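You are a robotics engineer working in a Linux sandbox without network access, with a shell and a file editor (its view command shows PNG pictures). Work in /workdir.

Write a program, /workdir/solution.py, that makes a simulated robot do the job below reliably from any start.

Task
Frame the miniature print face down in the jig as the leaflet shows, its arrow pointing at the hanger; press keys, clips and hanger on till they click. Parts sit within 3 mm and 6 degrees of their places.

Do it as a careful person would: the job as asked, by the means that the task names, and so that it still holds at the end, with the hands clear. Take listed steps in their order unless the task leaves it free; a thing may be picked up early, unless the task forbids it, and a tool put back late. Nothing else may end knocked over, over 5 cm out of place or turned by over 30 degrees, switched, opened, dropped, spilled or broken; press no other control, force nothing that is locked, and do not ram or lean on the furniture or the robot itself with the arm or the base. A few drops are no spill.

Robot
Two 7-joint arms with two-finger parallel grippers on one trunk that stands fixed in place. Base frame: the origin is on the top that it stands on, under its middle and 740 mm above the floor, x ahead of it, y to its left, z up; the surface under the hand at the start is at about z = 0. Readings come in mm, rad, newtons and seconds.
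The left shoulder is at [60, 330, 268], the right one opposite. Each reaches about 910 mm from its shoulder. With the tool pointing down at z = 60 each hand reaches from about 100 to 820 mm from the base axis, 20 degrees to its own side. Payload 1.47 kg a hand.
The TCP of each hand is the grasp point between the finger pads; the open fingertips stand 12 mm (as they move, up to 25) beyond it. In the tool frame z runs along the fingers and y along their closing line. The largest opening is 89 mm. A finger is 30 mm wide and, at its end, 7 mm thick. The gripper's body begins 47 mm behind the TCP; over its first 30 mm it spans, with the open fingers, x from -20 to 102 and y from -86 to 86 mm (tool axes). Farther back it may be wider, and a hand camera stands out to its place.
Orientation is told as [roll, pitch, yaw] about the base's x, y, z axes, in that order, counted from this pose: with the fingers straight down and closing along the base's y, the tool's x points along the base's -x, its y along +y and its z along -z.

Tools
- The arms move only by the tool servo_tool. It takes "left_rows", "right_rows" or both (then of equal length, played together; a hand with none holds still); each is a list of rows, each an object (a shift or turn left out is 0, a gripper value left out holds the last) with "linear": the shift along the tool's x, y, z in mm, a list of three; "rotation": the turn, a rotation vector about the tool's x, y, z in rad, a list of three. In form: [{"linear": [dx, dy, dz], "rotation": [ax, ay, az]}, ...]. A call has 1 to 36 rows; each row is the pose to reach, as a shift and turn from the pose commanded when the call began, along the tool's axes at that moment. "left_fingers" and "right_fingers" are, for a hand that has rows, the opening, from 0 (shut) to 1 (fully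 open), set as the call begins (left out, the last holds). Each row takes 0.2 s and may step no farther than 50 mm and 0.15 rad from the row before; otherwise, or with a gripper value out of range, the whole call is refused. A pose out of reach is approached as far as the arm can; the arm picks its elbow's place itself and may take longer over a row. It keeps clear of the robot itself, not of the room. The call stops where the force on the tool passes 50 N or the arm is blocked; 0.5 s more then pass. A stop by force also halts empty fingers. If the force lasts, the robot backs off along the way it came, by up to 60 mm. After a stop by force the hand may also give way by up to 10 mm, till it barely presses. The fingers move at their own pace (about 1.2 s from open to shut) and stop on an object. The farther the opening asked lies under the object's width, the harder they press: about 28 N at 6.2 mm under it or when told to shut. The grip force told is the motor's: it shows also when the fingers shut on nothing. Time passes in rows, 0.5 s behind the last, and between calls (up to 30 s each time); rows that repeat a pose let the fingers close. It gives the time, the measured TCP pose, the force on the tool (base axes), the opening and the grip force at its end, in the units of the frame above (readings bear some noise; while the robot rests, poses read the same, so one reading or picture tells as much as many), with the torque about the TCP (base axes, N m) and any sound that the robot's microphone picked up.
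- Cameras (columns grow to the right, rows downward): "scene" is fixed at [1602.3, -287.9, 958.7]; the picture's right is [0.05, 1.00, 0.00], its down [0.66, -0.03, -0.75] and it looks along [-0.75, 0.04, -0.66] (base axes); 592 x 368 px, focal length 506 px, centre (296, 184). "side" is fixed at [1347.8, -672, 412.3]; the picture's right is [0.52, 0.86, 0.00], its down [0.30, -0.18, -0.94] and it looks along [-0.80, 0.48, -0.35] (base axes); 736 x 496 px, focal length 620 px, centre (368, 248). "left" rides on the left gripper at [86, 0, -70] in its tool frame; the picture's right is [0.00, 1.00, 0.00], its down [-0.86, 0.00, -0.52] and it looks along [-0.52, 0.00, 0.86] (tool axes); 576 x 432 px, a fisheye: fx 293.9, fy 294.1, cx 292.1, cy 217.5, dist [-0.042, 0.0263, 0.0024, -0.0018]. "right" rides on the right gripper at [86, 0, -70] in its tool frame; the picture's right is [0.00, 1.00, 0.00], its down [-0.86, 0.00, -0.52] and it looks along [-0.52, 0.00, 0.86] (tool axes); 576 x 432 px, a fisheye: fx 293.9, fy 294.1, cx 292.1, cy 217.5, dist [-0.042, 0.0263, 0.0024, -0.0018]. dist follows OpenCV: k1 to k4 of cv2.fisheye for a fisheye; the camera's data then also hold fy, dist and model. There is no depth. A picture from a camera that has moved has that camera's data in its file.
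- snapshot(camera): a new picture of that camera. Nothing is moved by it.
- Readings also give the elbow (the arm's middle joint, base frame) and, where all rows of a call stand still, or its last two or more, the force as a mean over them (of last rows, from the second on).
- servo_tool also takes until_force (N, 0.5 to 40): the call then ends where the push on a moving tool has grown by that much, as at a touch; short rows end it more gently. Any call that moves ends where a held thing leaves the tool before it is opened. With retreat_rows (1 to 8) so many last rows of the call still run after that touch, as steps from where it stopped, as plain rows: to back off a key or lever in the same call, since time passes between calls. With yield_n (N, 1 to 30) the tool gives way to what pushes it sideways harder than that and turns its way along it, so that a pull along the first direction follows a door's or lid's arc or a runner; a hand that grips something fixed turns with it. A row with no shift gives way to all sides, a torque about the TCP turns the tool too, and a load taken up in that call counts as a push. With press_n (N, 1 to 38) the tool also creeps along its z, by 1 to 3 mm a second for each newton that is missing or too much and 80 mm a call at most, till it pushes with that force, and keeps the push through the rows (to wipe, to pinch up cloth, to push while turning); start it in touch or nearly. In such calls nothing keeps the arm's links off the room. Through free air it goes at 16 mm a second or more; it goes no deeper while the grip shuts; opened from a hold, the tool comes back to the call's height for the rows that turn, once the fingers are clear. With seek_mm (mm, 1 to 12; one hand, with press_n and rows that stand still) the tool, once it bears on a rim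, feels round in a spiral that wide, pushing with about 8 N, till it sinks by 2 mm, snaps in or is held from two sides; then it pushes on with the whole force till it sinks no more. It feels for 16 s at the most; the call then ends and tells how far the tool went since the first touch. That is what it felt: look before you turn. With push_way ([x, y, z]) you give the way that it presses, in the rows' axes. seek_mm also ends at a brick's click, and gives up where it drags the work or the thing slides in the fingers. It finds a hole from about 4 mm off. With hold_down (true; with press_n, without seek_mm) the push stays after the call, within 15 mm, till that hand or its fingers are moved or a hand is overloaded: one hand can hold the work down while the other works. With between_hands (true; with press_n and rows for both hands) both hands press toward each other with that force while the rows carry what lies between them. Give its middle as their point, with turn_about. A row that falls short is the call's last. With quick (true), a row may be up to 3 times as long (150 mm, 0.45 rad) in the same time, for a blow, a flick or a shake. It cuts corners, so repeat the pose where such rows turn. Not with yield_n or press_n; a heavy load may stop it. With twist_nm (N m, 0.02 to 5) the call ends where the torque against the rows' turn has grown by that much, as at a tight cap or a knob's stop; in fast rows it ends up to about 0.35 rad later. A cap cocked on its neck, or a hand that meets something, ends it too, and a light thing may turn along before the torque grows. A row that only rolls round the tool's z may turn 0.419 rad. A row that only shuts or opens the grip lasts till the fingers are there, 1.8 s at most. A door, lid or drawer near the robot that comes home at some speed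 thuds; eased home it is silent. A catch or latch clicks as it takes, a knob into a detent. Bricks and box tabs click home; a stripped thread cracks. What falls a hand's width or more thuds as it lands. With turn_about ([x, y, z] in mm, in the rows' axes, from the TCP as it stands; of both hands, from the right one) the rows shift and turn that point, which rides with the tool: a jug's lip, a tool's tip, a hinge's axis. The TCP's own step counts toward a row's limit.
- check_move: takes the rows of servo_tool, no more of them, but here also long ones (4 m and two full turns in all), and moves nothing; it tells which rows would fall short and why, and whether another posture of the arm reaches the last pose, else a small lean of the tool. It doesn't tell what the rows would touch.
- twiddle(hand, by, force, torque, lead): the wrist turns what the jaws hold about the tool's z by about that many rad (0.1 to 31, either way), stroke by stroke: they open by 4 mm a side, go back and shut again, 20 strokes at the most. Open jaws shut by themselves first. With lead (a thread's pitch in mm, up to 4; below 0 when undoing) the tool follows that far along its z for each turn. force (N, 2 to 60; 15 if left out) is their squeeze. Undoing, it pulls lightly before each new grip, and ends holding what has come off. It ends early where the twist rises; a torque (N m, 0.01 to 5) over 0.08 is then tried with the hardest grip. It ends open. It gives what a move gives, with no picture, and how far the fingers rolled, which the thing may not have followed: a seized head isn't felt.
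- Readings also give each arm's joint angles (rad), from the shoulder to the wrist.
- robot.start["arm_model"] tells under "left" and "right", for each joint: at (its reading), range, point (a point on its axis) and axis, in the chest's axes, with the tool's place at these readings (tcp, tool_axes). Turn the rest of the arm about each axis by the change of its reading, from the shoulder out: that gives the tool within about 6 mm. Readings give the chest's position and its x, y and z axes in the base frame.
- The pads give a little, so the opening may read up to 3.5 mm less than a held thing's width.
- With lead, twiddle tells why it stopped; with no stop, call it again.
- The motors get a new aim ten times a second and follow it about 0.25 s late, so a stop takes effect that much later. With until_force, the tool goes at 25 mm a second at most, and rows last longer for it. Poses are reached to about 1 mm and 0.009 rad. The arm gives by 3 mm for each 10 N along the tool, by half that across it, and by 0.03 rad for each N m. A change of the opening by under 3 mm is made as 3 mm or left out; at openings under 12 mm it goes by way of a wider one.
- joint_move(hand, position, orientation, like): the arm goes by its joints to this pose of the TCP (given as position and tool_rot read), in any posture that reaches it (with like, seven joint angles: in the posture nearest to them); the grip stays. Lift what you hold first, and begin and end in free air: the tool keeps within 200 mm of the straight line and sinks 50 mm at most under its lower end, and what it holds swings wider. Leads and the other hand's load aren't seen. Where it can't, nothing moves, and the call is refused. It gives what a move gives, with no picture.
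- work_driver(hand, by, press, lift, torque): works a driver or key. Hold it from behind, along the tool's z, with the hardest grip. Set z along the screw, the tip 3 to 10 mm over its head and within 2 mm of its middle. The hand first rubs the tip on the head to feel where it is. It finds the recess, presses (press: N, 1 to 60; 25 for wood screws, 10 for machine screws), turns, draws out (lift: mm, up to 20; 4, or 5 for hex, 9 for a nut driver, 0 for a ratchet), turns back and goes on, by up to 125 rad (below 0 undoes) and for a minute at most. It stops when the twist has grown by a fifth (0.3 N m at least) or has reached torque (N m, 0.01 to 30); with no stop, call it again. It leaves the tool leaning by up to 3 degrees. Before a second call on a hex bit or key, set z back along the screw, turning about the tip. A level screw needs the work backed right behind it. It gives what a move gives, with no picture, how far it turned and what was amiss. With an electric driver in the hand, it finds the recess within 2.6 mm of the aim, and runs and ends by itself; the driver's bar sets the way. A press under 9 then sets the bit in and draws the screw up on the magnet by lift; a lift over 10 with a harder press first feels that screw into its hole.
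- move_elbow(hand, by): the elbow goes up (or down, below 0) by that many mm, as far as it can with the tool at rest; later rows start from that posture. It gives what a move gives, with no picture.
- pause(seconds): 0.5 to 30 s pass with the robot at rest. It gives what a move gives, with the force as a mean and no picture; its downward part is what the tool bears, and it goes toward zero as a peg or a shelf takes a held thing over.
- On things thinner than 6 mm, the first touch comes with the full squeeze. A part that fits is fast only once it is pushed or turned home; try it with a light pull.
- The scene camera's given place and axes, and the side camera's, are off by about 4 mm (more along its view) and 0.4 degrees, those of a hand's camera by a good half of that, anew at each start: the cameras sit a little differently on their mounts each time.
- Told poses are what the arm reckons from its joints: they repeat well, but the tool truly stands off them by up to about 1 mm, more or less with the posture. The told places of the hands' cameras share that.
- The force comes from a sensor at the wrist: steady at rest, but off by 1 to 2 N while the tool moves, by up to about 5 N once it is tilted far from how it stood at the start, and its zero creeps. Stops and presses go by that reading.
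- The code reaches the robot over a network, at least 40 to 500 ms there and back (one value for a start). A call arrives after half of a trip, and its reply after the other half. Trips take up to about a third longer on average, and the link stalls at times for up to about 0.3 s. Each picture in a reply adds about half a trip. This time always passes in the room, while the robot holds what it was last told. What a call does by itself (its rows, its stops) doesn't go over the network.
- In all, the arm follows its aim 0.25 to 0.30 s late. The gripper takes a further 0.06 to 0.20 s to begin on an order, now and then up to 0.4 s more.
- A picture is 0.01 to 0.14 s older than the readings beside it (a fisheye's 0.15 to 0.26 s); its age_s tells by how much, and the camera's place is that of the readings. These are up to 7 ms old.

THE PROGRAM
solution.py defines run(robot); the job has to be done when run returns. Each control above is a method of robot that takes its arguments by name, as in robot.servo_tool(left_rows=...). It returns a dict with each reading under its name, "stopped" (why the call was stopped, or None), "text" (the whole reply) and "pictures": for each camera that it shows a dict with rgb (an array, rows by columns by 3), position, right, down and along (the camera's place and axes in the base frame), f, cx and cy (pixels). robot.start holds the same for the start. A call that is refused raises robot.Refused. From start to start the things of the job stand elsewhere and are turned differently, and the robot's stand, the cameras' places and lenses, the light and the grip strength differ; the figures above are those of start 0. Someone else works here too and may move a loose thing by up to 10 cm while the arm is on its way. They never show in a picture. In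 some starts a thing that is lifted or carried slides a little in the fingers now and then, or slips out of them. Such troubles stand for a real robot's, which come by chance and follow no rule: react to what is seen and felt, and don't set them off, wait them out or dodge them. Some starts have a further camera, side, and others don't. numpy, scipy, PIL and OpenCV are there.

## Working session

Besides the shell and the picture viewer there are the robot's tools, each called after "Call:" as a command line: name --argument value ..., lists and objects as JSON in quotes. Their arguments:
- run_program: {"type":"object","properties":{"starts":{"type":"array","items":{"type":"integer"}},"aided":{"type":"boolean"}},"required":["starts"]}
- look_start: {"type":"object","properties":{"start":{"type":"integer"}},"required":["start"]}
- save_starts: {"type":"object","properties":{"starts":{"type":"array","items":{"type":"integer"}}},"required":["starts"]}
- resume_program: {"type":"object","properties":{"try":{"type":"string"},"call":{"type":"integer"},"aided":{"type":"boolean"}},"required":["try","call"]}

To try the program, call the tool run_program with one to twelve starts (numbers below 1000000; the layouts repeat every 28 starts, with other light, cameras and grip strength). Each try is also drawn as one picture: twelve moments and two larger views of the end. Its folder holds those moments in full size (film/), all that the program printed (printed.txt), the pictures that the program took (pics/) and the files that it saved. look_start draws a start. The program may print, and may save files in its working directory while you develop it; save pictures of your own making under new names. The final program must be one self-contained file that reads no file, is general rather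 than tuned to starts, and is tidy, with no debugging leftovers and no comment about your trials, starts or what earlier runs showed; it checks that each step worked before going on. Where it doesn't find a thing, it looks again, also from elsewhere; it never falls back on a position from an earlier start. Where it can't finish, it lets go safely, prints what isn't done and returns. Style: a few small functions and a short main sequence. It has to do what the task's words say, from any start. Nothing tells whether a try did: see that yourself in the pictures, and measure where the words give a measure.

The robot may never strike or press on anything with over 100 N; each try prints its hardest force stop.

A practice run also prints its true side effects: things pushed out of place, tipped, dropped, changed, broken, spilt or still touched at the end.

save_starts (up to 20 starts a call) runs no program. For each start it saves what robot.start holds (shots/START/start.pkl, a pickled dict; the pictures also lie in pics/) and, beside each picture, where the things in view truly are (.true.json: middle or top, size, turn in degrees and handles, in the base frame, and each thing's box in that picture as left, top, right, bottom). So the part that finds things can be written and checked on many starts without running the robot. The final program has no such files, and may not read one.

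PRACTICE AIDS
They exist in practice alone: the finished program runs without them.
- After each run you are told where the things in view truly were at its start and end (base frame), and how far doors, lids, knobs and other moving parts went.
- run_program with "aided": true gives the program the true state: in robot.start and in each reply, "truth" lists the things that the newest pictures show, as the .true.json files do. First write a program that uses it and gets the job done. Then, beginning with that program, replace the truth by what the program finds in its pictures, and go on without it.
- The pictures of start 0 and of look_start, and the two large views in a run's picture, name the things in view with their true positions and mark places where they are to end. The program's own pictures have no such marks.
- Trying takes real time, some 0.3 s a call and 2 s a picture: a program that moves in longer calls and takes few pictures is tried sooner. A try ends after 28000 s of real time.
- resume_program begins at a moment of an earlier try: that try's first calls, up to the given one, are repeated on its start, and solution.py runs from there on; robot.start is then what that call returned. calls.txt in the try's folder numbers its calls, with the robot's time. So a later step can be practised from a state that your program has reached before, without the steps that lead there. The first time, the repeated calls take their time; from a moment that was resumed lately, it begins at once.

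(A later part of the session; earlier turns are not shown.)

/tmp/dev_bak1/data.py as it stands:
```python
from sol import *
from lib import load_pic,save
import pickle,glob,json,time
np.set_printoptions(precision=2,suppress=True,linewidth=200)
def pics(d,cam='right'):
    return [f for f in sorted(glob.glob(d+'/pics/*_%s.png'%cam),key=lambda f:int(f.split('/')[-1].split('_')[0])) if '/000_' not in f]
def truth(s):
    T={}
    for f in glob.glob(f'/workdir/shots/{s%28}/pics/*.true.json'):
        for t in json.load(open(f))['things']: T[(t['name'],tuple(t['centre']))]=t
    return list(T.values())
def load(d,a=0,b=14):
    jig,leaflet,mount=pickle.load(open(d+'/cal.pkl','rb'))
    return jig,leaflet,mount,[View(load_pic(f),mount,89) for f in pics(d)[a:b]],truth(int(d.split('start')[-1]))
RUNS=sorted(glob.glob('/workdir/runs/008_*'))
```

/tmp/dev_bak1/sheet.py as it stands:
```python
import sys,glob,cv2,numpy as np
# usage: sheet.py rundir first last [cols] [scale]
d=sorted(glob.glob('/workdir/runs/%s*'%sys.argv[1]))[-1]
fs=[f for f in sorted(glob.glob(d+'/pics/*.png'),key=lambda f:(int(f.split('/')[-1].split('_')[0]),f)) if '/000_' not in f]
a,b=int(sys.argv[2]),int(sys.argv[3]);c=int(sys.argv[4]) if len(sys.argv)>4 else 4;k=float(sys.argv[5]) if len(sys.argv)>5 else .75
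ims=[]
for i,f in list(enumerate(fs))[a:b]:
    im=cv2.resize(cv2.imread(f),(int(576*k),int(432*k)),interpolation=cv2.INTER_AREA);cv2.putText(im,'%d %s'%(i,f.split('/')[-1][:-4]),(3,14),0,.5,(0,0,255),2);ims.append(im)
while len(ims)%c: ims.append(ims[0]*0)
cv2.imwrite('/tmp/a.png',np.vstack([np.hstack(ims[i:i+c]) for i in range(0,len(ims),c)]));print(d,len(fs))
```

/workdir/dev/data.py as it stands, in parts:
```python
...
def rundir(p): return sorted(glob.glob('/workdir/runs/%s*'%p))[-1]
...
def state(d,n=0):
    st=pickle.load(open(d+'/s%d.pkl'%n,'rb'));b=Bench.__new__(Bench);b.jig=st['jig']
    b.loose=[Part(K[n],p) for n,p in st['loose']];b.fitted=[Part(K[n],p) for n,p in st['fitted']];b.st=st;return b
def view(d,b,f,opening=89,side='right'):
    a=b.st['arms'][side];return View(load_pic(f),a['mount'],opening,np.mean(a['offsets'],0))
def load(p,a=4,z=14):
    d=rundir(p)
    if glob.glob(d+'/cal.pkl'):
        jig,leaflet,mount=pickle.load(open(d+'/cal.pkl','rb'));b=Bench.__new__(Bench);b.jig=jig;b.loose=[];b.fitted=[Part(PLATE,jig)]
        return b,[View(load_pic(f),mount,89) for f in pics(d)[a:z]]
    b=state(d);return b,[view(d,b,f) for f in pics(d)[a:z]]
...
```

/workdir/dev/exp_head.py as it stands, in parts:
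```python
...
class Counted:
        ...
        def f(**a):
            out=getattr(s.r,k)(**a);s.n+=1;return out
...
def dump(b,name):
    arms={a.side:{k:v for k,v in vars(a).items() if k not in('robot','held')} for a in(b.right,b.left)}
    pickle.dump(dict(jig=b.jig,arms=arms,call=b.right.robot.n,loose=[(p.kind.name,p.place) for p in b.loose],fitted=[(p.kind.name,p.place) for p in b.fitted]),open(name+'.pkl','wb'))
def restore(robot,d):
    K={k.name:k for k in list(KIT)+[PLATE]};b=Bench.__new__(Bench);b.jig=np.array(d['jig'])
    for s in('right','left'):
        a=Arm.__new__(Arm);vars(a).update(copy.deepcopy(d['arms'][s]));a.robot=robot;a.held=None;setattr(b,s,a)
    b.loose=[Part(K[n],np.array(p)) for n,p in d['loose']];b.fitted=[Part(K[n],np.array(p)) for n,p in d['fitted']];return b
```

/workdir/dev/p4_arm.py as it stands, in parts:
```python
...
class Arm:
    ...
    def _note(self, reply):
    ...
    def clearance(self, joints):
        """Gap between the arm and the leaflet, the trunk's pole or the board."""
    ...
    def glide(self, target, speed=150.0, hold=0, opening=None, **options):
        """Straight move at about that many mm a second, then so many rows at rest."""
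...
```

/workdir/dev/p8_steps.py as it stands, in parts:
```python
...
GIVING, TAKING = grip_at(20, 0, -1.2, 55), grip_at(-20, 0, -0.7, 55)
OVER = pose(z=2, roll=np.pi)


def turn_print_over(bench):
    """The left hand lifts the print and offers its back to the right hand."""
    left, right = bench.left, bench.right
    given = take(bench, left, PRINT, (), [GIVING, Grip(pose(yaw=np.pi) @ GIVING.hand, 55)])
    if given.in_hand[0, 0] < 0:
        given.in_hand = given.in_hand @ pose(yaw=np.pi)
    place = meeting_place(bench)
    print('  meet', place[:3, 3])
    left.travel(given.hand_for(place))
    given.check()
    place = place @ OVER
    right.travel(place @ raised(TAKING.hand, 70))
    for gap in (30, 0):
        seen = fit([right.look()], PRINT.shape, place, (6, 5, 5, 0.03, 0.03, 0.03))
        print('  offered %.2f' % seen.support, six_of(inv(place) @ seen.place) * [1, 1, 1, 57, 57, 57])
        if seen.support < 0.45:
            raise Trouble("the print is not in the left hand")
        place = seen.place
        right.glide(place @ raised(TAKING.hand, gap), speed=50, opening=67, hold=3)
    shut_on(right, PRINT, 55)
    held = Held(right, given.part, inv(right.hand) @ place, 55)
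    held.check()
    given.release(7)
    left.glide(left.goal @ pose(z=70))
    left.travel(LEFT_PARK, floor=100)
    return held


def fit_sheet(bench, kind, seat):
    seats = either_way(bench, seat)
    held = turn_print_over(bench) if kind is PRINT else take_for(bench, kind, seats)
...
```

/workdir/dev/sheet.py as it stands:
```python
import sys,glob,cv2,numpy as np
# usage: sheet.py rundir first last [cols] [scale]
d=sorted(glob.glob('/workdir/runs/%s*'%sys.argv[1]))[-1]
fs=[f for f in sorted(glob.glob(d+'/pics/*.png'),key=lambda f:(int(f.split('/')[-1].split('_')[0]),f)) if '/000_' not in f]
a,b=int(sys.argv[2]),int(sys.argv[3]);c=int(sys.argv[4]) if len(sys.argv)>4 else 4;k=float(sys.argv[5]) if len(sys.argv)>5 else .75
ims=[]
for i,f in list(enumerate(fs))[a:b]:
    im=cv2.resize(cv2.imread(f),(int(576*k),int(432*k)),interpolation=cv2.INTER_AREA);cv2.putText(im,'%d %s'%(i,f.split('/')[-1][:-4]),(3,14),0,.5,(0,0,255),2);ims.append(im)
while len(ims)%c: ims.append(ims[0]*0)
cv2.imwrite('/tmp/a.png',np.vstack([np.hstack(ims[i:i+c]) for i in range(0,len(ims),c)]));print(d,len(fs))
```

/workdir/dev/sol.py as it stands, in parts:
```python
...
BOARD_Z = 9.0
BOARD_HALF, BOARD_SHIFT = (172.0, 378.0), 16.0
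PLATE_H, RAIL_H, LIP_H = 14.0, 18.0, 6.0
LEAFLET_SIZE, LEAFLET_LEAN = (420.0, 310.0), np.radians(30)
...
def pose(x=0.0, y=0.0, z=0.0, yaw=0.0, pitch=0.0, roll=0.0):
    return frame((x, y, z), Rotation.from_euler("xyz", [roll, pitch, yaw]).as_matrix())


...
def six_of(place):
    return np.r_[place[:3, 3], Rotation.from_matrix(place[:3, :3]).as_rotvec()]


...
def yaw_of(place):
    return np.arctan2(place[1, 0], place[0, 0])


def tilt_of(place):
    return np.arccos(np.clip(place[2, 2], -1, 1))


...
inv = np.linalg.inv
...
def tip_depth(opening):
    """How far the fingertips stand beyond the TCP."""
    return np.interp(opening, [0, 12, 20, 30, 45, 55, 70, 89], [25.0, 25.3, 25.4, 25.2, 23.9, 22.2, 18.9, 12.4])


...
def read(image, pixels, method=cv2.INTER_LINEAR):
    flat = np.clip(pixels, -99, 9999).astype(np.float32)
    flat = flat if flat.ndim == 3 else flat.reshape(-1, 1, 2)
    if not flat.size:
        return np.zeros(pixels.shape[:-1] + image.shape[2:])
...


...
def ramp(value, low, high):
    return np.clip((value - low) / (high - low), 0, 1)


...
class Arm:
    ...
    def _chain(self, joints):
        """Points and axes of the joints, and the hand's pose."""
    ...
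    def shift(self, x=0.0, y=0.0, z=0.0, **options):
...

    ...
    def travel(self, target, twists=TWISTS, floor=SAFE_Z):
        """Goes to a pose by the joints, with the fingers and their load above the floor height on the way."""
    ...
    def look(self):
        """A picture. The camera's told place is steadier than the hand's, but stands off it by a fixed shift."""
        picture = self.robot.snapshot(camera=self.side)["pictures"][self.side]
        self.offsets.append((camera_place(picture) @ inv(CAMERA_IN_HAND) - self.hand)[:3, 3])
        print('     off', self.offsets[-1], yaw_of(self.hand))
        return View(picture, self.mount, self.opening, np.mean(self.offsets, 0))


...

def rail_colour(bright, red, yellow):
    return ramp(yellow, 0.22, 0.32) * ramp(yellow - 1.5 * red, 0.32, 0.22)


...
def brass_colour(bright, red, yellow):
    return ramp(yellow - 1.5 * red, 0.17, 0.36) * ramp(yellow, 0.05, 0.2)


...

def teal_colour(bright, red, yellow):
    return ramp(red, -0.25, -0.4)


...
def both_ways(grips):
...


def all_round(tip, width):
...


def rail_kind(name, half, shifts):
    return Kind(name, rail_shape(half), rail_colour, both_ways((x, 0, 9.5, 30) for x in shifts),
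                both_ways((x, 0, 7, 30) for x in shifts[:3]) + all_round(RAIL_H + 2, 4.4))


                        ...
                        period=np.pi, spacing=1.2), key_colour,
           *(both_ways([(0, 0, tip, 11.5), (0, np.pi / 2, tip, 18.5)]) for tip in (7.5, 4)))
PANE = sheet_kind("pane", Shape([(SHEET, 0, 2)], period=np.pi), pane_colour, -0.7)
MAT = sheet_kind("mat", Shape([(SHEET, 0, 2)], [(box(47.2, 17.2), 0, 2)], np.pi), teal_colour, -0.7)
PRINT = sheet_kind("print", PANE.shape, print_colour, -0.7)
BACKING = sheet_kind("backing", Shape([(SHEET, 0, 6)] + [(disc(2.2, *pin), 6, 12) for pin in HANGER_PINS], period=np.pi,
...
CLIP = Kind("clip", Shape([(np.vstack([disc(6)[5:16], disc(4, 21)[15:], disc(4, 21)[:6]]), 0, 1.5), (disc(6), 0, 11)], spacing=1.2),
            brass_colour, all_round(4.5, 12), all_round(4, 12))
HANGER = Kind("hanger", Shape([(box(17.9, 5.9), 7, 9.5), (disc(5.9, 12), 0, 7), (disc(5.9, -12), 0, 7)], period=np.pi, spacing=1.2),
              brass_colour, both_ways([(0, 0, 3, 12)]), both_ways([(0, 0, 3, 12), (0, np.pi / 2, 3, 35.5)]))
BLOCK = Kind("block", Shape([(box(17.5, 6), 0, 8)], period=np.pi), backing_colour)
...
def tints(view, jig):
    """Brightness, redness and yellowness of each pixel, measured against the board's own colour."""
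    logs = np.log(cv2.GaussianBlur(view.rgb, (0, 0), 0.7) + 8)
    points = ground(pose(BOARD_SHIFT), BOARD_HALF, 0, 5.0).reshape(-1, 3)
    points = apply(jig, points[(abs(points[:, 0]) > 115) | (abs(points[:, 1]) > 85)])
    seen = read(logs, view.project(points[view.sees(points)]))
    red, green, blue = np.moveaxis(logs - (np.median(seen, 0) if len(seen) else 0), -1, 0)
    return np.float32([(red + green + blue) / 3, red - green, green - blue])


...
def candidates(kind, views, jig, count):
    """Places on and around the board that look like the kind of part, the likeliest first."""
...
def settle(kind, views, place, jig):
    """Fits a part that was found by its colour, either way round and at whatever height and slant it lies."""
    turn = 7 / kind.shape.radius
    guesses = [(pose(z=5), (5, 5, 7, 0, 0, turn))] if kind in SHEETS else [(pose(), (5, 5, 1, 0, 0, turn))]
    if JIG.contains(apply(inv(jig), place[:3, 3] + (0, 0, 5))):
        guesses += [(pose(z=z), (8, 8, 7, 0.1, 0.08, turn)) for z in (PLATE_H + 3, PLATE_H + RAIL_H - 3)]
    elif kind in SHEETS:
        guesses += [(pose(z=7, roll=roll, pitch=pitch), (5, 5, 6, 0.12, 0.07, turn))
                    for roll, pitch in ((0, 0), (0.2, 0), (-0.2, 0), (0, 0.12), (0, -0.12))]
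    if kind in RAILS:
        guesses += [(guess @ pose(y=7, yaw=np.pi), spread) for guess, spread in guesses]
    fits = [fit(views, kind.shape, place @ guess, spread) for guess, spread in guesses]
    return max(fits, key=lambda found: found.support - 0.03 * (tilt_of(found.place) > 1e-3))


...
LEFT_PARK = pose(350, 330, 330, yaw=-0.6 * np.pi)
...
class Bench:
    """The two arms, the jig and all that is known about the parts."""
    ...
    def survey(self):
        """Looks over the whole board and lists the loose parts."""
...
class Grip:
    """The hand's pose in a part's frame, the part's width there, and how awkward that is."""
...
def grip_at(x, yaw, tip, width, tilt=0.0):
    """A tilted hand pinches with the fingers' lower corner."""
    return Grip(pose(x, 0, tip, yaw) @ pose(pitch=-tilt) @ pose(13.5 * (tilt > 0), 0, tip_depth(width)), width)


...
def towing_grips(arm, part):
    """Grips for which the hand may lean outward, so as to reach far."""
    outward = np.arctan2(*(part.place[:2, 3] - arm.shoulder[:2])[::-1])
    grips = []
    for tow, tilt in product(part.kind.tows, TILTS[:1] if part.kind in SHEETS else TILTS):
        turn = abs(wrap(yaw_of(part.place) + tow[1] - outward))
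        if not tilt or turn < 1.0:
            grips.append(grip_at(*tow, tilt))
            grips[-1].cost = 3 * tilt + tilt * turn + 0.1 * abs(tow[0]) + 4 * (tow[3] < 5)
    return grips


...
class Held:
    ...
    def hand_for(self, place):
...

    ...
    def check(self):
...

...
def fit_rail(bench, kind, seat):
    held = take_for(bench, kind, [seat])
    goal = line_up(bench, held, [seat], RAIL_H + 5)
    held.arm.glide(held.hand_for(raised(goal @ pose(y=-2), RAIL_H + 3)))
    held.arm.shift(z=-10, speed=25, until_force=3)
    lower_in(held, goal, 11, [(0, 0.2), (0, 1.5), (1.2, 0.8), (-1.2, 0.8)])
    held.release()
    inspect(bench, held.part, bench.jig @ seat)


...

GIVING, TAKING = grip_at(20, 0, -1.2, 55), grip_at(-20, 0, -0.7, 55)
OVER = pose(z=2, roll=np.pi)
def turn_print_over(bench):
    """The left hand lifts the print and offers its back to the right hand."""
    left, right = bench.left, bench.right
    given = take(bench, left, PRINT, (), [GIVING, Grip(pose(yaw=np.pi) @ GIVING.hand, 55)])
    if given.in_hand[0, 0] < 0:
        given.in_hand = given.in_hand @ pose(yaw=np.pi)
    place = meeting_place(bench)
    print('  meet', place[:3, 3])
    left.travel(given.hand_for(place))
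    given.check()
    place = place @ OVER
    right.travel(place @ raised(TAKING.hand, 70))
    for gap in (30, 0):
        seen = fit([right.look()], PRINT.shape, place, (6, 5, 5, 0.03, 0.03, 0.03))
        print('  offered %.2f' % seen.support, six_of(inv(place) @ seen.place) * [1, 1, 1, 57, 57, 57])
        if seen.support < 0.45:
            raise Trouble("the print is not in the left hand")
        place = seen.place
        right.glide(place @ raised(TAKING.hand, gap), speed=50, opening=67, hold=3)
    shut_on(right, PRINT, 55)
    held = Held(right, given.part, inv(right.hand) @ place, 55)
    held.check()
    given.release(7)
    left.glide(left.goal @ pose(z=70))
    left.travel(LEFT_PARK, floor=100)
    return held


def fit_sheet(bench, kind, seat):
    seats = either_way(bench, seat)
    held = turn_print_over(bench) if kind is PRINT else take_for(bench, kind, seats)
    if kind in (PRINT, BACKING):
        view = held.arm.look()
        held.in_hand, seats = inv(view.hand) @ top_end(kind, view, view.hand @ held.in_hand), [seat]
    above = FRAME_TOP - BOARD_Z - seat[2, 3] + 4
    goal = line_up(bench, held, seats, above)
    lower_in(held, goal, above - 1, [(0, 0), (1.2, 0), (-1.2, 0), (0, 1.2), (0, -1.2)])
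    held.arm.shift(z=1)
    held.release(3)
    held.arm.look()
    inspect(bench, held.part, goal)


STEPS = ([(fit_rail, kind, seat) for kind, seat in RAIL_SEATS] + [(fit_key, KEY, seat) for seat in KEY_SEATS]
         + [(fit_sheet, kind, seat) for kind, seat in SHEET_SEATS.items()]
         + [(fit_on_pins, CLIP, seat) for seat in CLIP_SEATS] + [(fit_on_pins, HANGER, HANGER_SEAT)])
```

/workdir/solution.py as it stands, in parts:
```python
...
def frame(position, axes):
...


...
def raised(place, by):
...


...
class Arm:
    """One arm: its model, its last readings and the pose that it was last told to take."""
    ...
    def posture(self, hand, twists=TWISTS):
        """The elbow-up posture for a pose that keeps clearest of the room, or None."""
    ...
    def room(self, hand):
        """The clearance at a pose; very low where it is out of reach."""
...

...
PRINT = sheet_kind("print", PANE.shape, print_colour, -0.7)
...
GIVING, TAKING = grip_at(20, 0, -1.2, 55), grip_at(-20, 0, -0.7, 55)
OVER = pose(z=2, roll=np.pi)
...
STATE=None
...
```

```bash
cd /workdir/dev; python3 - <<'EOF'
import re
s=open('p6_parts.py').read()
s=s.replace("(bright, red, yellow):","(bright, red, yellow, glare):").replace("teal_colour(bright, red, yellow)","teal_colour(bright, red, yellow, glare)")
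s=s.replace("    return ramp(yellow - 1.5 * red, 0.17, 0.36) * ramp(yellow, 0.05, 0.2)\n","    return np.maximum(ramp(yellow - 1.5 * red, 0.17, 0.36) * ramp(yellow, 0.05, 0.2), glare)\n")
s=s.replace("""measured against the board's own colour.\"\"\"""","""measured against the board's own colour, and its glare.\"\"\"""")
s=s.replace("red - green, green - blue])","red - green, green - blue, ramp(view.rgb[..., :2].min(2), 238, 250)])")
s=s.replace("""    return max(fits, key=lambda found: found.support - 0.03 * (tilt_of(found.place) > 1e-3))
""","""    best = max(fits, key=lambda found: found.support - 0.03 * (tilt_of(found.place) > 1e-3))
    for level in (BOARD_Z, BOARD_Z + BLOCK.shape.height):
        if tilt_of(best.place) < 0.025 and abs(best.place[2, 3] - level) < 1.6:
            best.place = pose(*best.place[:2, 3], level, yaw_of(best.place))
    return best
""")
s=s.replace("both_ways((x, 0, 7, 30) for x in shifts[:3]) + all_round(RAIL_H + 2, 4.4))","both_ways((x, 0, 5, 30) for x in shifts + (half - 36, 36 - half)) + all_round(RAIL_H - 0.3, 4.4))")
s=s.replace("for tip in (7.5, 4)))","for tip in (7.5, 3)))").replace("all_round(4.5, 12), all_round(4, 12))","all_round(4.5, 12), all_round(3, 12))")
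s=s.replace("pane_colour, -0.7)","pane_colour, -1.2)").replace("teal_colour, -0.7)","teal_colour, -1.2)").replace("print_colour, -0.7)","print_colour, -1.2)")
open('p6_parts.py','w').write(s)
s=open('p1_geom.py').read()
s=s.replace("14.0, 18.0, 6.0","14.0, 18.0, 4.0")
open('p1_geom.py','w').write(s)
s=open('p7_bench.py').read()
s=s.replace("""    return Grip(pose(x, 0, tip, yaw) @ pose(pitch=-tilt) @ pose(13.5 * (tilt > 0), 0, tip_depth(width)), width)
""","""    corner = pose(-5 / np.tan(2 * tilt), pitch=-tilt) @ pose(15) if tilt else pose()
    return Grip(pose(x, 0, tip, yaw) @ corner @ pose(z=tip_depth(width)), width)
""")
s=s.replace("""        if not tilt or turn < 1.0:""","""        if not tilt or turn < 1.3:""")
s=s.replace("+ 4 * (tow[3] < 5)","+ 9 * (tow[3] < 5)")
open('p7_bench.py','w').write(s)
s=open('p8_steps.py').read()
s=s.replace("grip_at(20, 0, -1.2, 55), grip_at(-20, 0, -0.7, 55)","grip_at(20, 0, -3.5, 55), grip_at(-20, 0, -1.2, 55)")
s=s.replace("""    left, right = bench.left, bench.right
""","""    left, right = bench.left, bench.right
    right.travel(bench.jig @ pose(80, -130, 150, np.pi / 2))
""")
s=s.replace("    held.arm.shift(z=1)\n","")
s=s.replace("[(0, 0.2), (0, 1.5), (1.2, 0.8), (-1.2, 0.8)]","[(0, 0.7), (1.3, 1.2), (-1.3, 1.2), (0, 2)]")
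open('p8_steps.py','w').write(s)
s=open('p4_arm.py').read()
s=s.replace("        print('     off', self.offsets[-1], yaw_of(self.hand))\n","")
open('p4_arm.py','w').write(s)
EOF
grep -n "finger_room" p7_bench.py | head; sh mk.sh
cat > t.py <<'EOF'
from data import *
b,V=load('018_start24')
for c in candidates(HANGER,V,b.jig,8): print('hanger',(inv(b.jig)@c.place)[:3,3],c.info)
for c in candidates(CLIP,V,b.jig,10): print('clip',(inv(b.jig)@c.place)[:3,3],c.info)
EOF
python3 t.py
cat > e_steps.py <<'EOF'
def run(robot):
    robot=Counted(robot,STATE['call'] if STATE else 0)
    if STATE: b=restore(robot,STATE)
    else: b=Bench(robot)
    if not STATE or RESURVEY: b.survey()
    try:
        while len(b.fitted)<=min(len(STEPS),LAST+1):
            n=len(b.fitted)-1;dump(b,'s%d'%n);f,kind,seat=STEPS[n];print('STEP',n,kind.name,'call',robot.n)
            f(b,kind,seat)
        dump(b,'s%d'%(len(b.fitted)-1))
    except Trouble as e: print('TROUBLE',e,robot.n);b.right.look()
    print('\n'*1500)
EOF
cat > mkexp.py <<'EOF'
import sys,pickle,base64,subprocess,glob,numpy as np
# usage: mkexp.py body.py [run:step] [NAME=value ...]
subprocess.run(['sh','/workdir/dev/mk.sh'],cwd='/workdir/dev')
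s=open('/workdir/dev/sol.py').read()+open('/workdir/dev/exp_head.py').read()+'STATE=None;RESURVEY=0;LAST=99\n'
for a in sys.argv[2:]:
    if '=' in a: s+=a+'\n';continue
    r,n=a.split(':');d=sorted(glob.glob('/workdir/runs/%s*'%r))[-1];st=pickle.load(open(d+'/s%s.pkl'%n,'rb'));print('resume',d.split('/')[-1],'at call',st['call'])
    s+='import base64\nSTATE=pickle.loads(base64.b64decode(%r))\n'%base64.b64encode(pickle.dumps(st))
open('/workdir/solution.py','w').write(s+open(sys.argv[1]).read())
EOF
python3 mkexp.py e_steps.py 018_start24:10 RESURVEY=1
```

```text
77:def finger_room(hand, width, others, spare=3.0):
103:        fingers = finger_room(part.place @ grip.hand, grip.width, bench.around(part))
151:        if awkwardness(arm, spot @ grip.hand) < 3 and finger_room(spot @ grip.hand, grip.width, others) > 1:
209:    spare = 3 + np.clip(finger_room(hand, grip.width, others) - 1.5, 0, 4)
hanger [127.22 316.95  -0.  ] (0.7165040969848633, np.float32(0.760101))
clip [ 144.69 -334.58    0.  ] (0.6958019137382507, np.float32(0.8866075))
clip [121.25 102.19   0.  ] (0.6861100792884827, np.float32(0.89772725))
clip [ -2.9  315.46  -0.  ] (0.6558741331100464, np.float32(0.8975081))
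clip [134.49  72.21   0.  ] (0.638908863067627, np.float32(0.833222))
clip [138.96 318.27   0.  ] (0.6802505254745483, np.float32(0.6424147))
clip [115.25 315.9   -0.  ] (0.6892490386962891, np.float32(0.62621754))
clip [114.97 120.07   0.  ] (0.6242146492004395, np.float32(0.5840902))
clip [ 160.26 -345.92    0.  ] (0.6495298743247986, np.float32(0.55160487))
resume 018_start24 at call 330
```

Call:
resume_program --try "018_start24" --call 330

```text
start 24: the program crashed; ended at 571 s after 43 calls; force stops 0; side effects: framing print is still touched; picture: runs/019_start24/film.png
truly, at the start (base frame, mm): short frame rail middle [698.0, -557.0, 21.0], turned -135.0 degrees; long frame rail middle [737.0, -387.0, 21.0], turned 135.0 degrees; short frame rail middle [208.0, -70.0, 21.0], turned -124.0 degrees; long frame rail middle [405.0, -55.0, 21.0], turned 135.0 degrees; clear pane middle [580.0, -424.0, 18.0], turned 135.0 degrees; window mat middle [647.0, -491.0, 18.0], turned 135.0 degrees; miniature print middle [368.0, -212.0, 18.0], turned 135.0 degrees; backing board middle [301.0, -145.0, 23.0], turned 135.0 degrees; butterfly key middle [836.0, -383.0, 16.0], turned -41.0 degrees; butterfly key middle [844.0, -325.0, 16.0], turned -21.0 degrees; butterfly key middle [690.0, -201.0, 16.0], turned 58.0 degrees; butterfly key middle [629.0, -150.0, 16.0], turned 121.0 degrees; brass clip middle [535.0, -101.0, 15.0], turned 70.0 degrees; brass clip middle [878.0, -396.0, 15.0], turned -88.0 degrees; brass clip middle [583.0, -116.0, 15.0], turned -94.0 degrees; brass clip middle [304.0, -32.0, 15.0], turned 12.0 degrees
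truly, at the end (base frame, mm): short frame rail middle [583.0, -210.0, 35.0], turned 135.0 degrees; long frame rail middle [502.0, -233.0, 35.0], turned -135.0 degrees; short frame rail middle [479.0, -313.0, 35.0], turned -45.0 degrees; long frame rail middle [560.0, -290.0, 35.0], turned 45.0 degrees; clear pane middle [531.0, -261.0, 28.0], turned -46.0 degrees; window mat middle [531.0, -261.0, 30.0], turned -45.0 degrees; miniature print middle [368.0, -212.0, 118.0], turned 135.0 degrees; backing board middle [301.0, -145.0, 23.0], turned 135.0 degrees; butterfly key middle [615.0, -238.0, 34.0], turned -135.0 degrees; butterfly key middle [447.0, -284.0, 34.0], turned -135.0 degrees; butterfly key middle [508.0, -345.0, 34.0], turned -45.0 degrees; butterfly key middle [554.0, -178.0, 34.0], turned -45.0 degrees; brass clip middle [535.0, -101.0, 15.0], turned 70.0 degrees; brass clip middle [878.0, -396.0, 15.0], turned -88.0 degrees; brass clip middle [583.0, -116.0, 15.0], turned -94.0 degrees; brass clip middle [304.0, -32.0, 15.0], turned 12.0 degrees
survey backi:0.53 print:0.54 hange:0.64 clip:0.62 clip:0.61 clip:0.57 clip:0.55 block:0.64 block:0.59 block:0.56 block:0.46
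STEP 10 print call 361
  pick print support 0.89 [-1.69  0.26 -0.64  0.  ] cost 0.0 tilt 0.0 width 55 twist -0.028
  grip 54.9 18.0 [-0.1  0.2 -0.3] twist -0.028
  meet [380.   0. 170.]
Traceback (most recent call last):
  File "solution.py", line 1338, in run
    f(b,kind,seat)
    ~^^^^^^^^^^^^^
  File "solution.py", line 1288, in fit_sheet
    held = turn_print_over(bench) if kind is PRINT else take_for(bench, kind, seats)
           ~~~~~~~~~~~~~~~^^^^^^^
  File "solution.py", line 1266, in turn_print_over
    left.travel(given.hand_for(place))
    ~~~~~~~~~~~^^^^^^^^^^^^^^^^^^^^^^^
  File "solution.py", line 562, in travel
    self._note(self.robot.joint_move(hand=self.side, position=list(end[:3, 3]), orientation=list(angles), like=list(last)))
               ~~~~~~~~~~~~~~~~~~~~~^^^^^^^^^^^^^^^^^^^^^^^^^^^^^^^^^^^^^^^^^^^^^^^^^^^^^^^^^^^^^^^^^^^^^^^^^^^^^^^^^^^^^^
  File "solution.py", line 1316, in f
    out=getattr(s.r,k)(**a);s.n+=1;return out
Refused: it found no way there; nothing moved
```

```bash
cd /workdir/runs; grep -v '^$' $(ls -d 0*|tail -1)/printed.txt | cut -c1-190
```

```text
survey backi:0.53 print:0.54 hange:0.64 clip:0.62 clip:0.61 clip:0.57 clip:0.55 block:0.64 block:0.59 block:0.56 block:0.46
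STEP 10 print call 361
  pick print support 0.89 [-1.69  0.26 -0.64  0.  ] cost 0.0 tilt 0.0 width 55 twist -0.028
  grip 54.9 18.0 [-0.1  0.2 -0.3] twist -0.028
  meet [380.   0. 170.]
Traceback (most recent call last):
  File "solution.py", line 1338, in run
    f(b,kind,seat)
    ~^^^^^^^^^^^^^
  File "solution.py", line 1288, in fit_sheet
    held = turn_print_over(bench) if kind is PRINT else take_for(bench, kind, seats)
           ~~~~~~~~~~~~~~~^^^^^^^
  File "solution.py", line 1266, in turn_print_over
    left.travel(given.hand_for(place))
    ~~~~~~~~~~~^^^^^^^^^^^^^^^^^^^^^^^
  File "solution.py", line 562, in travel
    self._note(self.robot.joint_move(hand=self.side, position=list(end[:3, 3]), orientation=list(angles), like=list(last)))
               ~~~~~~~~~~~~~~~~~~~~~^^^^^^^^^^^^^^^^^^^^^^^^^^^^^^^^^^^^^^^^^^^^^^^^^^^^^^^^^^^^^^^^^^^^^^^^^^^^^^^^^^^^^^
  File "solution.py", line 1316, in f
    out=getattr(s.r,k)(**a);s.n+=1;return out
Refused: it found no way there; nothing moved
```

```bash
cd /workdir/dev; cat >> data.py <<'EOF'
def arms(b):
    import copy
    for s in('right','left'):
        a=Arm.__new__(Arm);vars(a).update(copy.deepcopy(b.st['arms'][s]));a.held=None;setattr(b,s,a)
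    return b
EOF
cat > t.py <<'EOF'
from data import *
b=arms(state(rundir('019'),10))
print(b.left.model['range'].T)
P=[p for p in b.loose if p.kind is PRINT][0]
for y in (0,np.pi): print('pick',b.left.posture(raised(P.place@pose(yaw=y)@GIVING.hand,100)))
for x,y,z,turn in product((380,440),(0,60),(170,220),(0,-.4)):
    place=pose(x, y, z, turn) @ frame((0, 0, 0), np.c_[(0, 0, 1), (1, 0, 0), (0, 1, 0)])
    print(x,y,z,turn,b.left.posture(place@GIVING.hand),b.right.posture(place@OVER@TAKING.hand),b.right.room(place@OVER@TAKING.hand))
EOF
python3 t.py; grep -v '^$' ../runs/007*/printed.txt | cut -c1-200 | tail -30; grep -n "left" ../runs/007*/solution.py | tail -20
```

```text
[[-3.05 -2.02 -3.05 -0.05 -3.05 -1.66 -3.05]
 [ 3.05  2.06  3.05  3.16  3.05  3.11  3.05]]
pick [1.02 0.59 0.   1.5  0.   1.06 1.8 ]
pick [ 1.08  0.62  0.    1.43  0.    1.08 -1.28]
380 0 170 0 [ 0.22  0.16  0.    2.6   1.77  1.49 -2.76] [ 0.21  0.31  0.    2.56  1.77  1.51 -2.87] 25.0
380 0 170 -0.4 [ 0.18  0.4   0.    2.24  1.38  1.68 -2.64] [ 1.47  0.26 -1.    2.86  2.47  1.6  -2.88] 25.0
380 0 220 0 [ 0.23 -0.01  0.    2.62  1.77  1.46 -2.62] [ 0.22  0.12  0.    2.6   1.77  1.48 -2.74] 25.0
380 0 220 -0.4 [ 0.18  0.27  0.    2.26  1.39  1.7  -2.54] [-0.14  0.69  0.5   2.75 -0.86 -1.48 -0.38] 25.0
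380 60 170 0 [ 0.02  0.14  0.    2.62  1.59  1.57 -2.76] [-0.1   0.39  0.5   2.49  1.87  1.3  -2.91] 25.0
380 60 170 -0.4 [ 0.03  0.38  0.    2.25  1.24  1.75 -2.67] [ 1.71  0.38 -1.    2.76  2.73  1.54 -2.79] 25.0
380 60 220 0 [ 0.02 -0.03  0.    2.65  1.58  1.56 -2.61] [ 0.36  0.71  0.    2.3  -1.21 -1.53  0.12] 25.0
380 60 220 -0.4 [ 0.02  0.25  0.    2.27  1.26  1.78 -2.56] [ 0.1   0.7   0.5   2.65 -0.64 -1.49 -0.34] 25.0
440 0 170 0 [ 0.18  0.29  0.    2.4   1.74  1.49 -2.7 ] [ 0.18  0.42  0.    2.37  1.74  1.51 -2.79] 25.0
440 0 170 -0.4 [ 0.15  0.53  0.    2.01  1.37  1.71 -2.56] [-0.24  0.94  0.5   2.5  -1.01 -1.34 -0.4 ] 1.7278522645891599
440 0 220 0 [ 0.19  0.15  0.    2.42  1.73  1.47 -2.58] [ 0.18  0.26  0.    2.41  1.73  1.49 -2.67] 25.0
440 0 220 -0.4 [ 0.15  0.42  0.    2.03  1.38  1.73 -2.47] [ 0.3   0.65  0.    2.52 -0.87 -1.59 -0.02] 25.0
440 60 170 0 [ 0.01  0.28  0.    2.42  1.58  1.57 -2.7 ] [ 0.34  0.45  0.    2.31  1.89  1.45 -2.78] 25.0
440 60 170 -0.4 [ 0.02  0.52  0.    2.03  1.25  1.78 -2.58] [-0.03  0.94  0.5   2.41 -0.82 -1.37 -0.38] 2.1593397994079453
440 60 220 0 [ 0.01  0.13  0.    2.44  1.58  1.56 -2.58] [ 0.34  0.3   0.    2.35  1.88  1.41 -2.67] 25.0
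440 60 220 -0.4 [ 0.02  0.41  0.    2.05  1.27  1.81 -2.49] [ 0.48  0.67  0.    2.43 -0.69 -1.54  0.02] 25.0
 r [ 650. -300.   50.] err [ 0.2  0.  -0.2] [ 0.  3. -0.] F [-0.3, -0.2, -0.1] w 20.0 0.0 t 5.6 1.8 
board r [ 650. -300.   25.] err [-0.3  0.1  9.6] [ 0.  3. -2.] F [-0.8, -0.2, 0.1] w 20.0 0.1 t 8.2 3.9 ["stopped in row 10 (right hand): the force on the tool changed by as much as was asked; the com
 r [ 650. -300.  250.] err [-0.8 -0.4  0.2] [ 2. -0. -2.] F [-0.4, -0.3, -0.5] w 70.5 0.0 t 10.1 2.5 
jm l [ 400. -100.  230.] err [ 0.  -0.1 -0.1] [0. 0. 3.] F [0.0, 0.0, 0.0] w 88.9 0.0 t 14.0 3.1 
[1.445, 0.314, -0.628, 1.703, 0.197, 1.189, 0.129] [107.0, 204.0, 534.0]
 l [ 382.14 -197.86   90.  ] err [ 0.26 -0.44 -0.2 ] [ 4.  4. -3.] F [0.2, -0.1, 0.2] w 68.1 0.0 t 17.3 2.9 
 l [ 382.14 -197.86   36.7 ] err [ 0.36  0.46 -0.4 ] [ 5.  5. -4.] F [0.2, -0.1, 0.2] w 68.1 0.0 t 19.6 1.7 
grip l [ 382.14 -197.86   36.7 ] err [-0.04  0.36 -0.3 ] [ 6. -0. -2.] F [0.1, -0.1, 0.2] w 54.9 17.6 t 21.4 4.3 
 l [ 382.14 -197.86   66.7 ] err [ 0.16 -0.34 -0.3 ] [ 6. -0. -2.] F [0.1, -0.1, 0.0] w 54.9 18.1 t 23.3 3.6 
 l [ 382.14 -197.86  216.7 ] err [-0.14  0.06 -0.4 ] [ 7. -0. -4.] F [-0.1, 0.0, -0.8] w 54.9 18.1 t 25.0 2.6 
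jm l [450. -41. 200.] err [-0.5 -0.5 -0.2] [ 0. -0. -2.] F [0.0, -0.4, 0.0] w 54.9 17.5 t 30.4 9.1 
[2.227, -1.351, -1.66, 2.347, 1.018, 0.269, -2.508] [276.1, 525.9, 327.1]
jm r [ 450. -160.  160.] err [-0.4  0.2 -0.4] [-1.  1.  1.] F [-0.1, 0.3, 0.5] w 70.5 0.0 t 34.5 5.7 
[1.765, -1.004, -1.927, 2.407, 0.785, 0.913, -2.417] [158.0, -573.0, 409.9]
 r [ 450. -160.  160.] err [ 0.  -0.2  0.1] [-3.  2.  1.] F [-0.1, 0.2, 0.5] w 70.5 0.0 t 35.8 1.7 
 r [ 450. -110.  160.] err [ 0.1 -0.3  0. ] [-4.  1.  2.] F [-0.3, 0.4, 0.6] w 70.5 0.0 t 37.9 2.4 
 r [450. -79. 160.] err [ 1.1 -0.5  1.3] [-2. -6. -1.] F [-0.1, 0.3, 0.9] w 70.5 0.2 t 40.0 4.0 ['the right forearm leant on something, up to 20 N']
grip r [450. -79. 160.] err [ 0.6 -0.5  0.9] [ 1. -4. -4.] F [-0.9, 1.6, 1.0] w 54.9 17.8 t 42.2 5.7 ['the right forearm leant on something, up to 27 N']
open l [450. -41. 200.] err [ 0.  -0.2  0. ] [ 0.  0. -2.] F [0.0, -0.4, 0.1] w 68.1 0.1 t 44.3 6.4 ['the right forearm leant on something, up to 17 N']
 l [450.  39. 200.] err [-0.1 -0.1 -0.2] [-0.  0. -2.] F [-0.1, -0.7, 0.1] w 68.1 0.0 t 46.0 5.2 ['the right forearm leant on something, up to 14 N']
jm l [350. 350. 350.] err [-0.2 -0.1  0. ] [-0. -2. -1.] F [0.3, -0.2, 0.3] w 68.1 0.1 t 48.5 8.5 ['the right forearm leant on something, up to 20 N']
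[0.668, -0.75, -0.471, 2.238, -0.316, 1.595, -1.339] [-55.0, 451.0, 513.9]
jm r [ 450. -200.  200.] err [-0.1  0.1 -1.1] [ 0.  3. -4.] F [-0.7, 0.0, 0.1] w 54.9 17.5 t 51.8 6.2 ['the right forearm leant on something, up to 10 N']
[0.239, -0.159, 0.079, 2.299, 0.016, 1.004, -0.473] [64.1, -325.0, 566.0]
 r [ 382.14 -197.86   70.  ] err [-0.44  0.06  0.4 ] [ 1.  1. -2.] F [-0.1, 0.1, 0.1] w 54.9 17.7 t 53.7 2.9 
 r [ 382.14 -197.86   37.2 ] err [0.06 0.26 0.8 ] [ 3. -0. -2.] F [-0.9, -0.2, 1.9] w 54.9 17.6 t 55.5 3.5 
open r [ 382.14 -197.86   37.2 ] err [ 0.06  0.16 -0.2 ] [ 3. -0. -2.] F [-0.5, 0.1, -0.1] w 68.1 0.0 t 57.6 2.9 
 r [ 382.14 -197.86  117.2 ] err [-0.34  0.26  0.1 ] [ 3. -0. -2.] F [-0.4, 0.3, -0.3] w 68.1 0.0 t 59.1 1.1 
9:        s.r=robot; s.last=robot.start; s.cmd={h:s.pose(h) for h in('left','right')}
28:        known=('time_s','left_','right_','chest','left joints','right joints')
47:    b=Bot(robot);L,Rr='left','right'
```

```bash
cd /workdir/dev; cat > t.py <<'EOF'
from data import *
b=arms(state(rundir('019'),10));a=b.left
P=[p for p in b.loose if p.kind is PRINT][0]
place=pose(380,0,170) @ frame((0, 0, 0), np.c_[(0, 0, 1), (1, 0, 0), (0, 1, 0)])
q1=a.posture(place@GIVING.hand)
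for y in (0,np.pi):
    q0=a.posture(raised(P.place@pose(yaw=y)@GIVING.hand,100))
    print(np.array([a._chain(q)[2][:3,3] for q in np.linspace(q0,q1,9)]).T)
EOF
python3 t.py
```

```text
[[ 382.26  368.49  348.74  329.69  317.33  315.93  327.21  349.93  379.99]
 [-197.37 -144.67 -103.93  -75.49  -57.09  -44.31  -31.35  -12.08   18.71]
 [ 135.73  114.13  104.83  106.7   117.6   134.64  154.52  173.93  190.  ]]
[[ 354.02  347.39  333.44  318.96  310.16  311.53  324.95  349.18  379.99]
 [-225.79 -169.73 -125.07  -92.61  -70.38  -54.06  -37.78  -15.3    18.71]
 [ 135.7   114.47  105.66  108.    119.23  136.36  156.01  174.86  190.  ]]
```

```bash
cd /workdir/dev; python3 - <<'EOF'
s=open('p4_arm.py').read()
s=s.replace("""        self._note(self.robot.joint_move(hand=self.side, position=list(end[:3, 3]), orientation=list(angles), like=list(last)))
        self.goal = self.hand if self.stopped else end
""","""        try:
            self._note(self.robot.joint_move(hand=self.side, position=list(end[:3, 3]), orientation=list(angles), like=list(last)))
            self.goal = self.hand if self.stopped else end
        except self.robot.Refused as e:
            print('  refused', e, self.joints, last)
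            self.glide(end)
""")
open('p4_arm.py','w').write(s)
s=open('p8_steps.py').read()
s=s.replace("""    left.travel(given.hand_for(place))
    given.check()
    place = place @ OVER
    right.travel(place @ raised(TAKING.hand, 70))
""","""    swing_up(left, given.hand_for(place))
    given.check()
    place = place @ OVER
    swing_up(right, place @ raised(TAKING.hand, 70))
""")
s=s.replace("""    left.glide(left.goal @ pose(z=70))
    left.travel(LEFT_PARK, floor=100)
    return held
""","""    left.glide(left.goal @ pose(z=70))
    left.glide(left.goal @ pose(z=60) @ HANGING)
    left.travel(LEFT_PARK, floor=100)
    right.glide(right.goal @ HANGING)
    print('  after', left.joints, right.joints)
    return held
""")
s=s.replace("""def turn_print_over(bench):""","""def swing_up(arm, hand):
    \"\"\"Goes to a pose with the fingers level, by way of one with the fingers down.\"\"\"
    arm.travel(hand @ pose(z=40) @ HANGING)
    arm.glide(hand, hold=2)
    print('  swung', arm.joints, arm.clearance(arm.joints), six_of(inv(hand) @ arm.hand))


def turn_print_over(bench):""")
s=s.replace("OVER = pose(z=2, roll=np.pi)\n","OVER, HANGING = pose(z=2, roll=np.pi), pose(pitch=np.pi / 2)\n")
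open('p8_steps.py','w').write(s)
import pickle
a=pickle.load(open('../runs/018_start24/s10.pkl','rb'));b=pickle.load(open('../runs/019_start24/s10.pkl','rb'));a['loose']=b['loose'];pickle.dump(a,open('../runs/018_start24/s10.pkl','wb'))
EOF
python3 mkexp.py e_steps.py 018_start24:10; python3 -c "
from data import *
place=pose(380,0,170) @ frame((0, 0, 0), np.c_[(0, 0, 1), (1, 0, 0), (0, 1, 0)])
print(place@GIVING.hand@HANGING)"
```

```text
resume 018_start24 at call 330
[[  0.    1.    0.  380. ]
 [ -1.    0.    0.   18.7]
 [  0.    0.    1.  190. ]
 [  0.    0.    0.    1. ]]
```

Call:
resume_program --try "018_start24" --call 330

```text
start 24: the program ran to its end; ended at 766 s after 148 calls; force stops 0; side effects: framing clip2 is still touched; picture: runs/020_start24/film.png
truly, at the start (base frame, mm): short frame rail middle [698.0, -557.0, 21.0], turned -135.0 degrees; long frame rail middle [737.0, -387.0, 21.0], turned 135.0 degrees; short frame rail middle [208.0, -70.0, 21.0], turned -124.0 degrees; long frame rail middle [405.0, -55.0, 21.0], turned 135.0 degrees; clear pane middle [580.0, -424.0, 18.0], turned 135.0 degrees; window mat middle [647.0, -491.0, 18.0], turned 135.0 degrees; miniature print middle [368.0, -212.0, 18.0], turned 135.0 degrees; backing board middle [301.0, -145.0, 23.0], turned 135.0 degrees; butterfly key middle [836.0, -383.0, 16.0], turned -41.0 degrees; butterfly key middle [844.0, -325.0, 16.0], turned -21.0 degrees; butterfly key middle [690.0, -201.0, 16.0], turned 58.0 degrees; butterfly key middle [629.0, -150.0, 16.0], turned 121.0 degrees; brass clip middle [535.0, -101.0, 15.0], turned 70.0 degrees; brass clip middle [878.0, -396.0, 15.0], turned -88.0 degrees; brass clip middle [583.0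, -116.0, 15.0], turned -94.0 degrees; brass clip middle [304.0, -32.0, 15.0], turned 12.0 degrees
truly, at the end (base frame, mm): short frame rail middle [582.0, -209.0, 38.0], turned 135.0 degrees; long frame rail middle [502.0, -233.0, 40.0], turned -135.0 degrees; short frame rail middle [479.0, -313.0, 35.0], turned -45.0 degrees; long frame rail middle [559.0, -290.0, 35.0], turned 45.0 degrees; clear pane middle [531.0, -261.0, 30.0], turned -45.0 degrees; window mat middle [531.0, -261.0, 32.0], turned -45.0 degrees; miniature print middle [531.0, -262.0, 34.0], turned -45.0 degrees; backing board middle [530.0, -261.0, 41.0], turned 135.0 degrees; butterfly key middle [614.0, -238.0, 35.0], turned -135.0 degrees; butterfly key middle [447.0, -285.0, 39.0], turned -134.0 degrees; butterfly key middle [508.0, -345.0, 34.0], turned -45.0 degrees; butterfly key middle [553.0, -177.0, 41.0], turned -44.0 degrees; brass clip middle [545.0, -290.0, 46.0], turned 130.0 degrees; brass clip middle [879.0, -396.0, 15.0], turned -88.0 degrees; brass clip middle [578.0, -214.0, 57.0], turned 136.0 degrees; brass clip middle [509.0, -237.0, 51.0], turned -124.0 degrees
 [0.22 0.64]
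  seek -0.6096922512386413 [ 0.56 -0.26] stopped in row 6 (right hand): it sank and bears again, or is held from two sides; the commanded pose is now the measured one
  press 12 [ 501.4 -232.6   71.5] [-5.3  0.3 12.5]
  press 24 [ 502.4 -233.    66.8] [-8.6 -2.3 22.6]
  press 38 [ 502.6 -232.9   66.7] [-15.8  -3.8  37.3]
  press 38 [ 502.7 -232.9   66.7] [-15.6  -3.7  37.2]
  top [-1.9   0.41 -4.04]
  press 12 [ 499.1 -230.6   73.6] [-3.8 -0.1 11.7]
  press 24 [ 500.6 -231.2   68.1] [-8.7 -1.2 23.9]
   !! ['heard: snap']
  press 38 [ 500.4 -231.3   66.7] [-16.2  -3.   37.7]
  result clip 0.66/109 [-1.87  0.89  0.5   0.05 -0.01  8.68]
STEP 14 clip call 465
  pick clip support 0.90 [ 0.58  0.18 -0.   -0.04] cost 2.4 tilt 0.0 width 12 twist 0.005
  grip 12.5 21.4 [ 0.01 -0.25  0.3 ] twist 0.002
  line 0.67/64 0.41/917 inhand [-1.74 -0.76 -0.05 -0.03 -0.02 -0.43] base [0.26 0.63 0.46 0.27] miss [-1.63  0.2  -0.51 -0.02  0.06 -0.76]
TROUBLE the frame is not as it was left 477
```

```bash
cd /workdir/runs; grep -v '^$' $(ls -d 0*|tail -1)/printed.txt | cut -c1-190
```

```text
STEP 10 print call 330
  pick print support 0.90 [-1.5   0.38 -0.62  0.  ] cost 0.0 tilt 0.0 width 55 twist -0.026
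  grip 54.9 18.0 [-0.4 -0.  -0.1] twist -0.024
  meet [380.   0. 170.]
  swung [ 0.84  0.19 -0.63  2.61  1.82  1.58 -2.75] 74.09272723827115 [-0.01  0.01  0.1   0.01  0.   -0.  ]
  swung [ 0.63  0.36 -0.65  2.58  1.64  1.77 -2.87] 58.351153000521194 [ 0.3 -0.4 -0.2  0.  -0.  -0. ]
  offered 0.86 [-1.22 -0.11 -0.49 -0.04  0.44  0.14]
  offered 0.83 [ 0.16  0.02  0.36  0.23 -0.32 -0.  ]
  after [ 0.02 -0.65 -0.02  2.32 -0.01  1.47 -1.88] [ 0.91  0.03 -0.14  2.25 -0.    0.86 -0.8 ]
  top end print 0.0 0.24878048780487805
  line 0.99/163 0.71/446 inhand [-0.12  0.24  0.93 -0.    0.18 -0.07] base [ 0.11 -0.28  0.69 -0.12] miss [ 0.26 -0.49  0.05 -0.04  0.32  0.19]
  line 0.99/163 0.72/446 inhand [-0.12  0.24  0.94 -0.    0.18 -0.07] base [ 0.2  -0.31  0.73 -0.09] miss [ 0.21 -0.1   0.51 -0.04  0.32  0.13]
  lower 0 0 0.4000000000000057 [-0.7  0.4  0.5]
  result print 1.00/177 [ 0.35  0.27 -0.04 -0.12  0.19 -0.34]
STEP 11 backing call 372
  pick backing support 0.96 [-0.18  0.38  0.34  0.  ] cost 0.0 tilt 0.0 width 55 twist 0.527
  grip 54.9 16.9 [-0.23  0.32 -0.14] twist 0.578
  top end backing 0.18098505 0.6951386
  line 0.83/169 0.72/440 inhand [-0.01 -0.02  0.21  0.    0.3  -0.31] base [1.   0.1  0.68 0.03] miss [ 0.68 -0.12 -0.56 -0.18  0.34 -0.4 ]
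  line 0.78/169 0.69/447 inhand [ 0.24 -0.02  0.27  0.    0.38 -0.3 ] base [0.96 0.18 0.67 0.02] miss [ 0.24  0.03 -0.12  0.15  0.05  0.31]
  lower 0 0 0.09999999999999432 [-1.   0.1  0.2]
  result backing 1.00/207 [ 0.6  -0.22  1.24  0.04 -0.4   0.08]
STEP 12 clip call 394
  pick clip support 0.95 [0.67 0.57 0.06 0.01] cost 0.0 tilt 0.0 width 12 twist 0.026
  grip 12.5 21.9 [-0.18  0.22 -0.16] twist 0.035
  line 0.71/91 0.57/1134 inhand [-1.65  0.54 -0.67 -0.   -0.01 -1.89] base [ 0.76 -0.25  0.3   0.06] miss [-1.21  1.29 -1.11 -0.09  0.06 -1.72]
  line 0.70/91 0.57/1134 inhand [-1.95  0.35 -0.58 -0.   -0.16 -1.19] base [ 1.1  -0.55  0.5   0.06] miss [-0.46 -0.22  0.33 -0.07 -0.12  0.84]
  line 0.70/89 0.58/1131 inhand [-1.91  0.41 -0.26 -0.   -0.09 -1.35] base [ 0.93 -0.42  0.74  0.08] miss [-0.18 -0.52  0.23 -0.1  -0.04 -0.05]
  line 0.70/89 0.58/1131 inhand [-1.95  0.44 -0.32 -0.   -0.09 -1.47] base [ 0.95 -0.38  0.75  0.08] miss [-0.43 -0.36  0.02 -0.11 -0.06  0.06]
  down 4.887163194334967 [-0.45 -0.27]
  seek -0.5212135443781065 [-2.12  0.4 ] None
  press 12 [ 562.1 -292.5   71.2] [-2.7  1.2 11.7]
  press 24 [ 563.3 -293.1   66.4] [-7.8 -0.2 23.6]
  press 38 [ 563.4 -293.    66.4] [-15.5  -0.9  37.6]
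  press 38 [ 563.5 -293.    66.4] [-16.6  -1.   39.6]
  top [-2.2   0.02 -6.95]
  press 12 [ 560.6 -291.5   70.5] [-3.6  0.4 11.9]
  press 24 [ 561.8 -291.8   67.3] [-7.9  0.1 23.3]
   !! ['heard: snap']
  press 38 [ 561.6 -291.8   66.2] [-16.5  -1.   38. ]
   !! ['heard: pop']
  result clip 0.52/111 [ 0.38  2.2   0.02 -0.39  0.06 -2.89]
STEP 13 clip call 431
  pick clip support 0.93 [-0.58 -0.13  0.01  0.01] cost 0.0 tilt 0.0 width 12 twist 0.236
  grip 12.5 22.2 [ 0.26 -0.05 -0.21] twist 0.232
  line 0.59/88 0.55/1135 inhand [-0.86  0.09 -0.8   0.    0.54  0.73] base [-0.08  0.39  0.7   0.01] miss [-0.52  0.53 -1.38  0.06  0.47  0.79]
  line 0.67/88 0.54/1145 inhand [-1.13  0.22 -0.95  0.    0.1  -0.53] base [-0.09  0.39  0.61  0.04] miss [-0.49  0.49  0.24  0.04 -0.64 -1.01]
  line 0.66/87 0.55/1138 inhand [-1.    0.15 -0.89  0.    0.34 -0.01] base [-0.14  0.46  0.74  0.11] miss [-0.13  0.13 -0.08  0.07  0.29  0.47]
  down 2.9735782366937684 [0.22 0.64]
  seek -0.6096922512386413 [ 0.56 -0.26] stopped in row 6 (right hand): it sank and bears again, or is held from two sides; the commanded pose is now the measured one
  press 12 [ 501.4 -232.6   71.5] [-5.3  0.3 12.5]
  press 24 [ 502.4 -233.    66.8] [-8.6 -2.3 22.6]
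  press 38 [ 502.6 -232.9   66.7] [-15.8  -3.8  37.3]
  press 38 [ 502.7 -232.9   66.7] [-15.6  -3.7  37.2]
  top [-1.9   0.41 -4.04]
  press 12 [ 499.1 -230.6   73.6] [-3.8 -0.1 11.7]
  press 24 [ 500.6 -231.2   68.1] [-8.7 -1.2 23.9]
   !! ['heard: snap']
  press 38 [ 500.4 -231.3   66.7] [-16.2  -3.   37.7]
  result clip 0.66/109 [-1.87  0.89  0.5   0.05 -0.01  8.68]
STEP 14 clip call 465
  pick clip support 0.90 [ 0.58  0.18 -0.   -0.04] cost 2.4 tilt 0.0 width 12 twist 0.005
  grip 12.5 21.4 [ 0.01 -0.25  0.3 ] twist 0.002
  line 0.67/64 0.41/917 inhand [-1.74 -0.76 -0.05 -0.03 -0.02 -0.43] base [0.26 0.63 0.46 0.27] miss [-1.63  0.2  -0.51 -0.02  0.06 -0.76]
TROUBLE the frame is not as it was left 477
```

```bash
cd /workdir; python3 dev/sheet.py 020_start24 0 30 6 0.56
```

```text
/workdir/runs/020_start24 29
```

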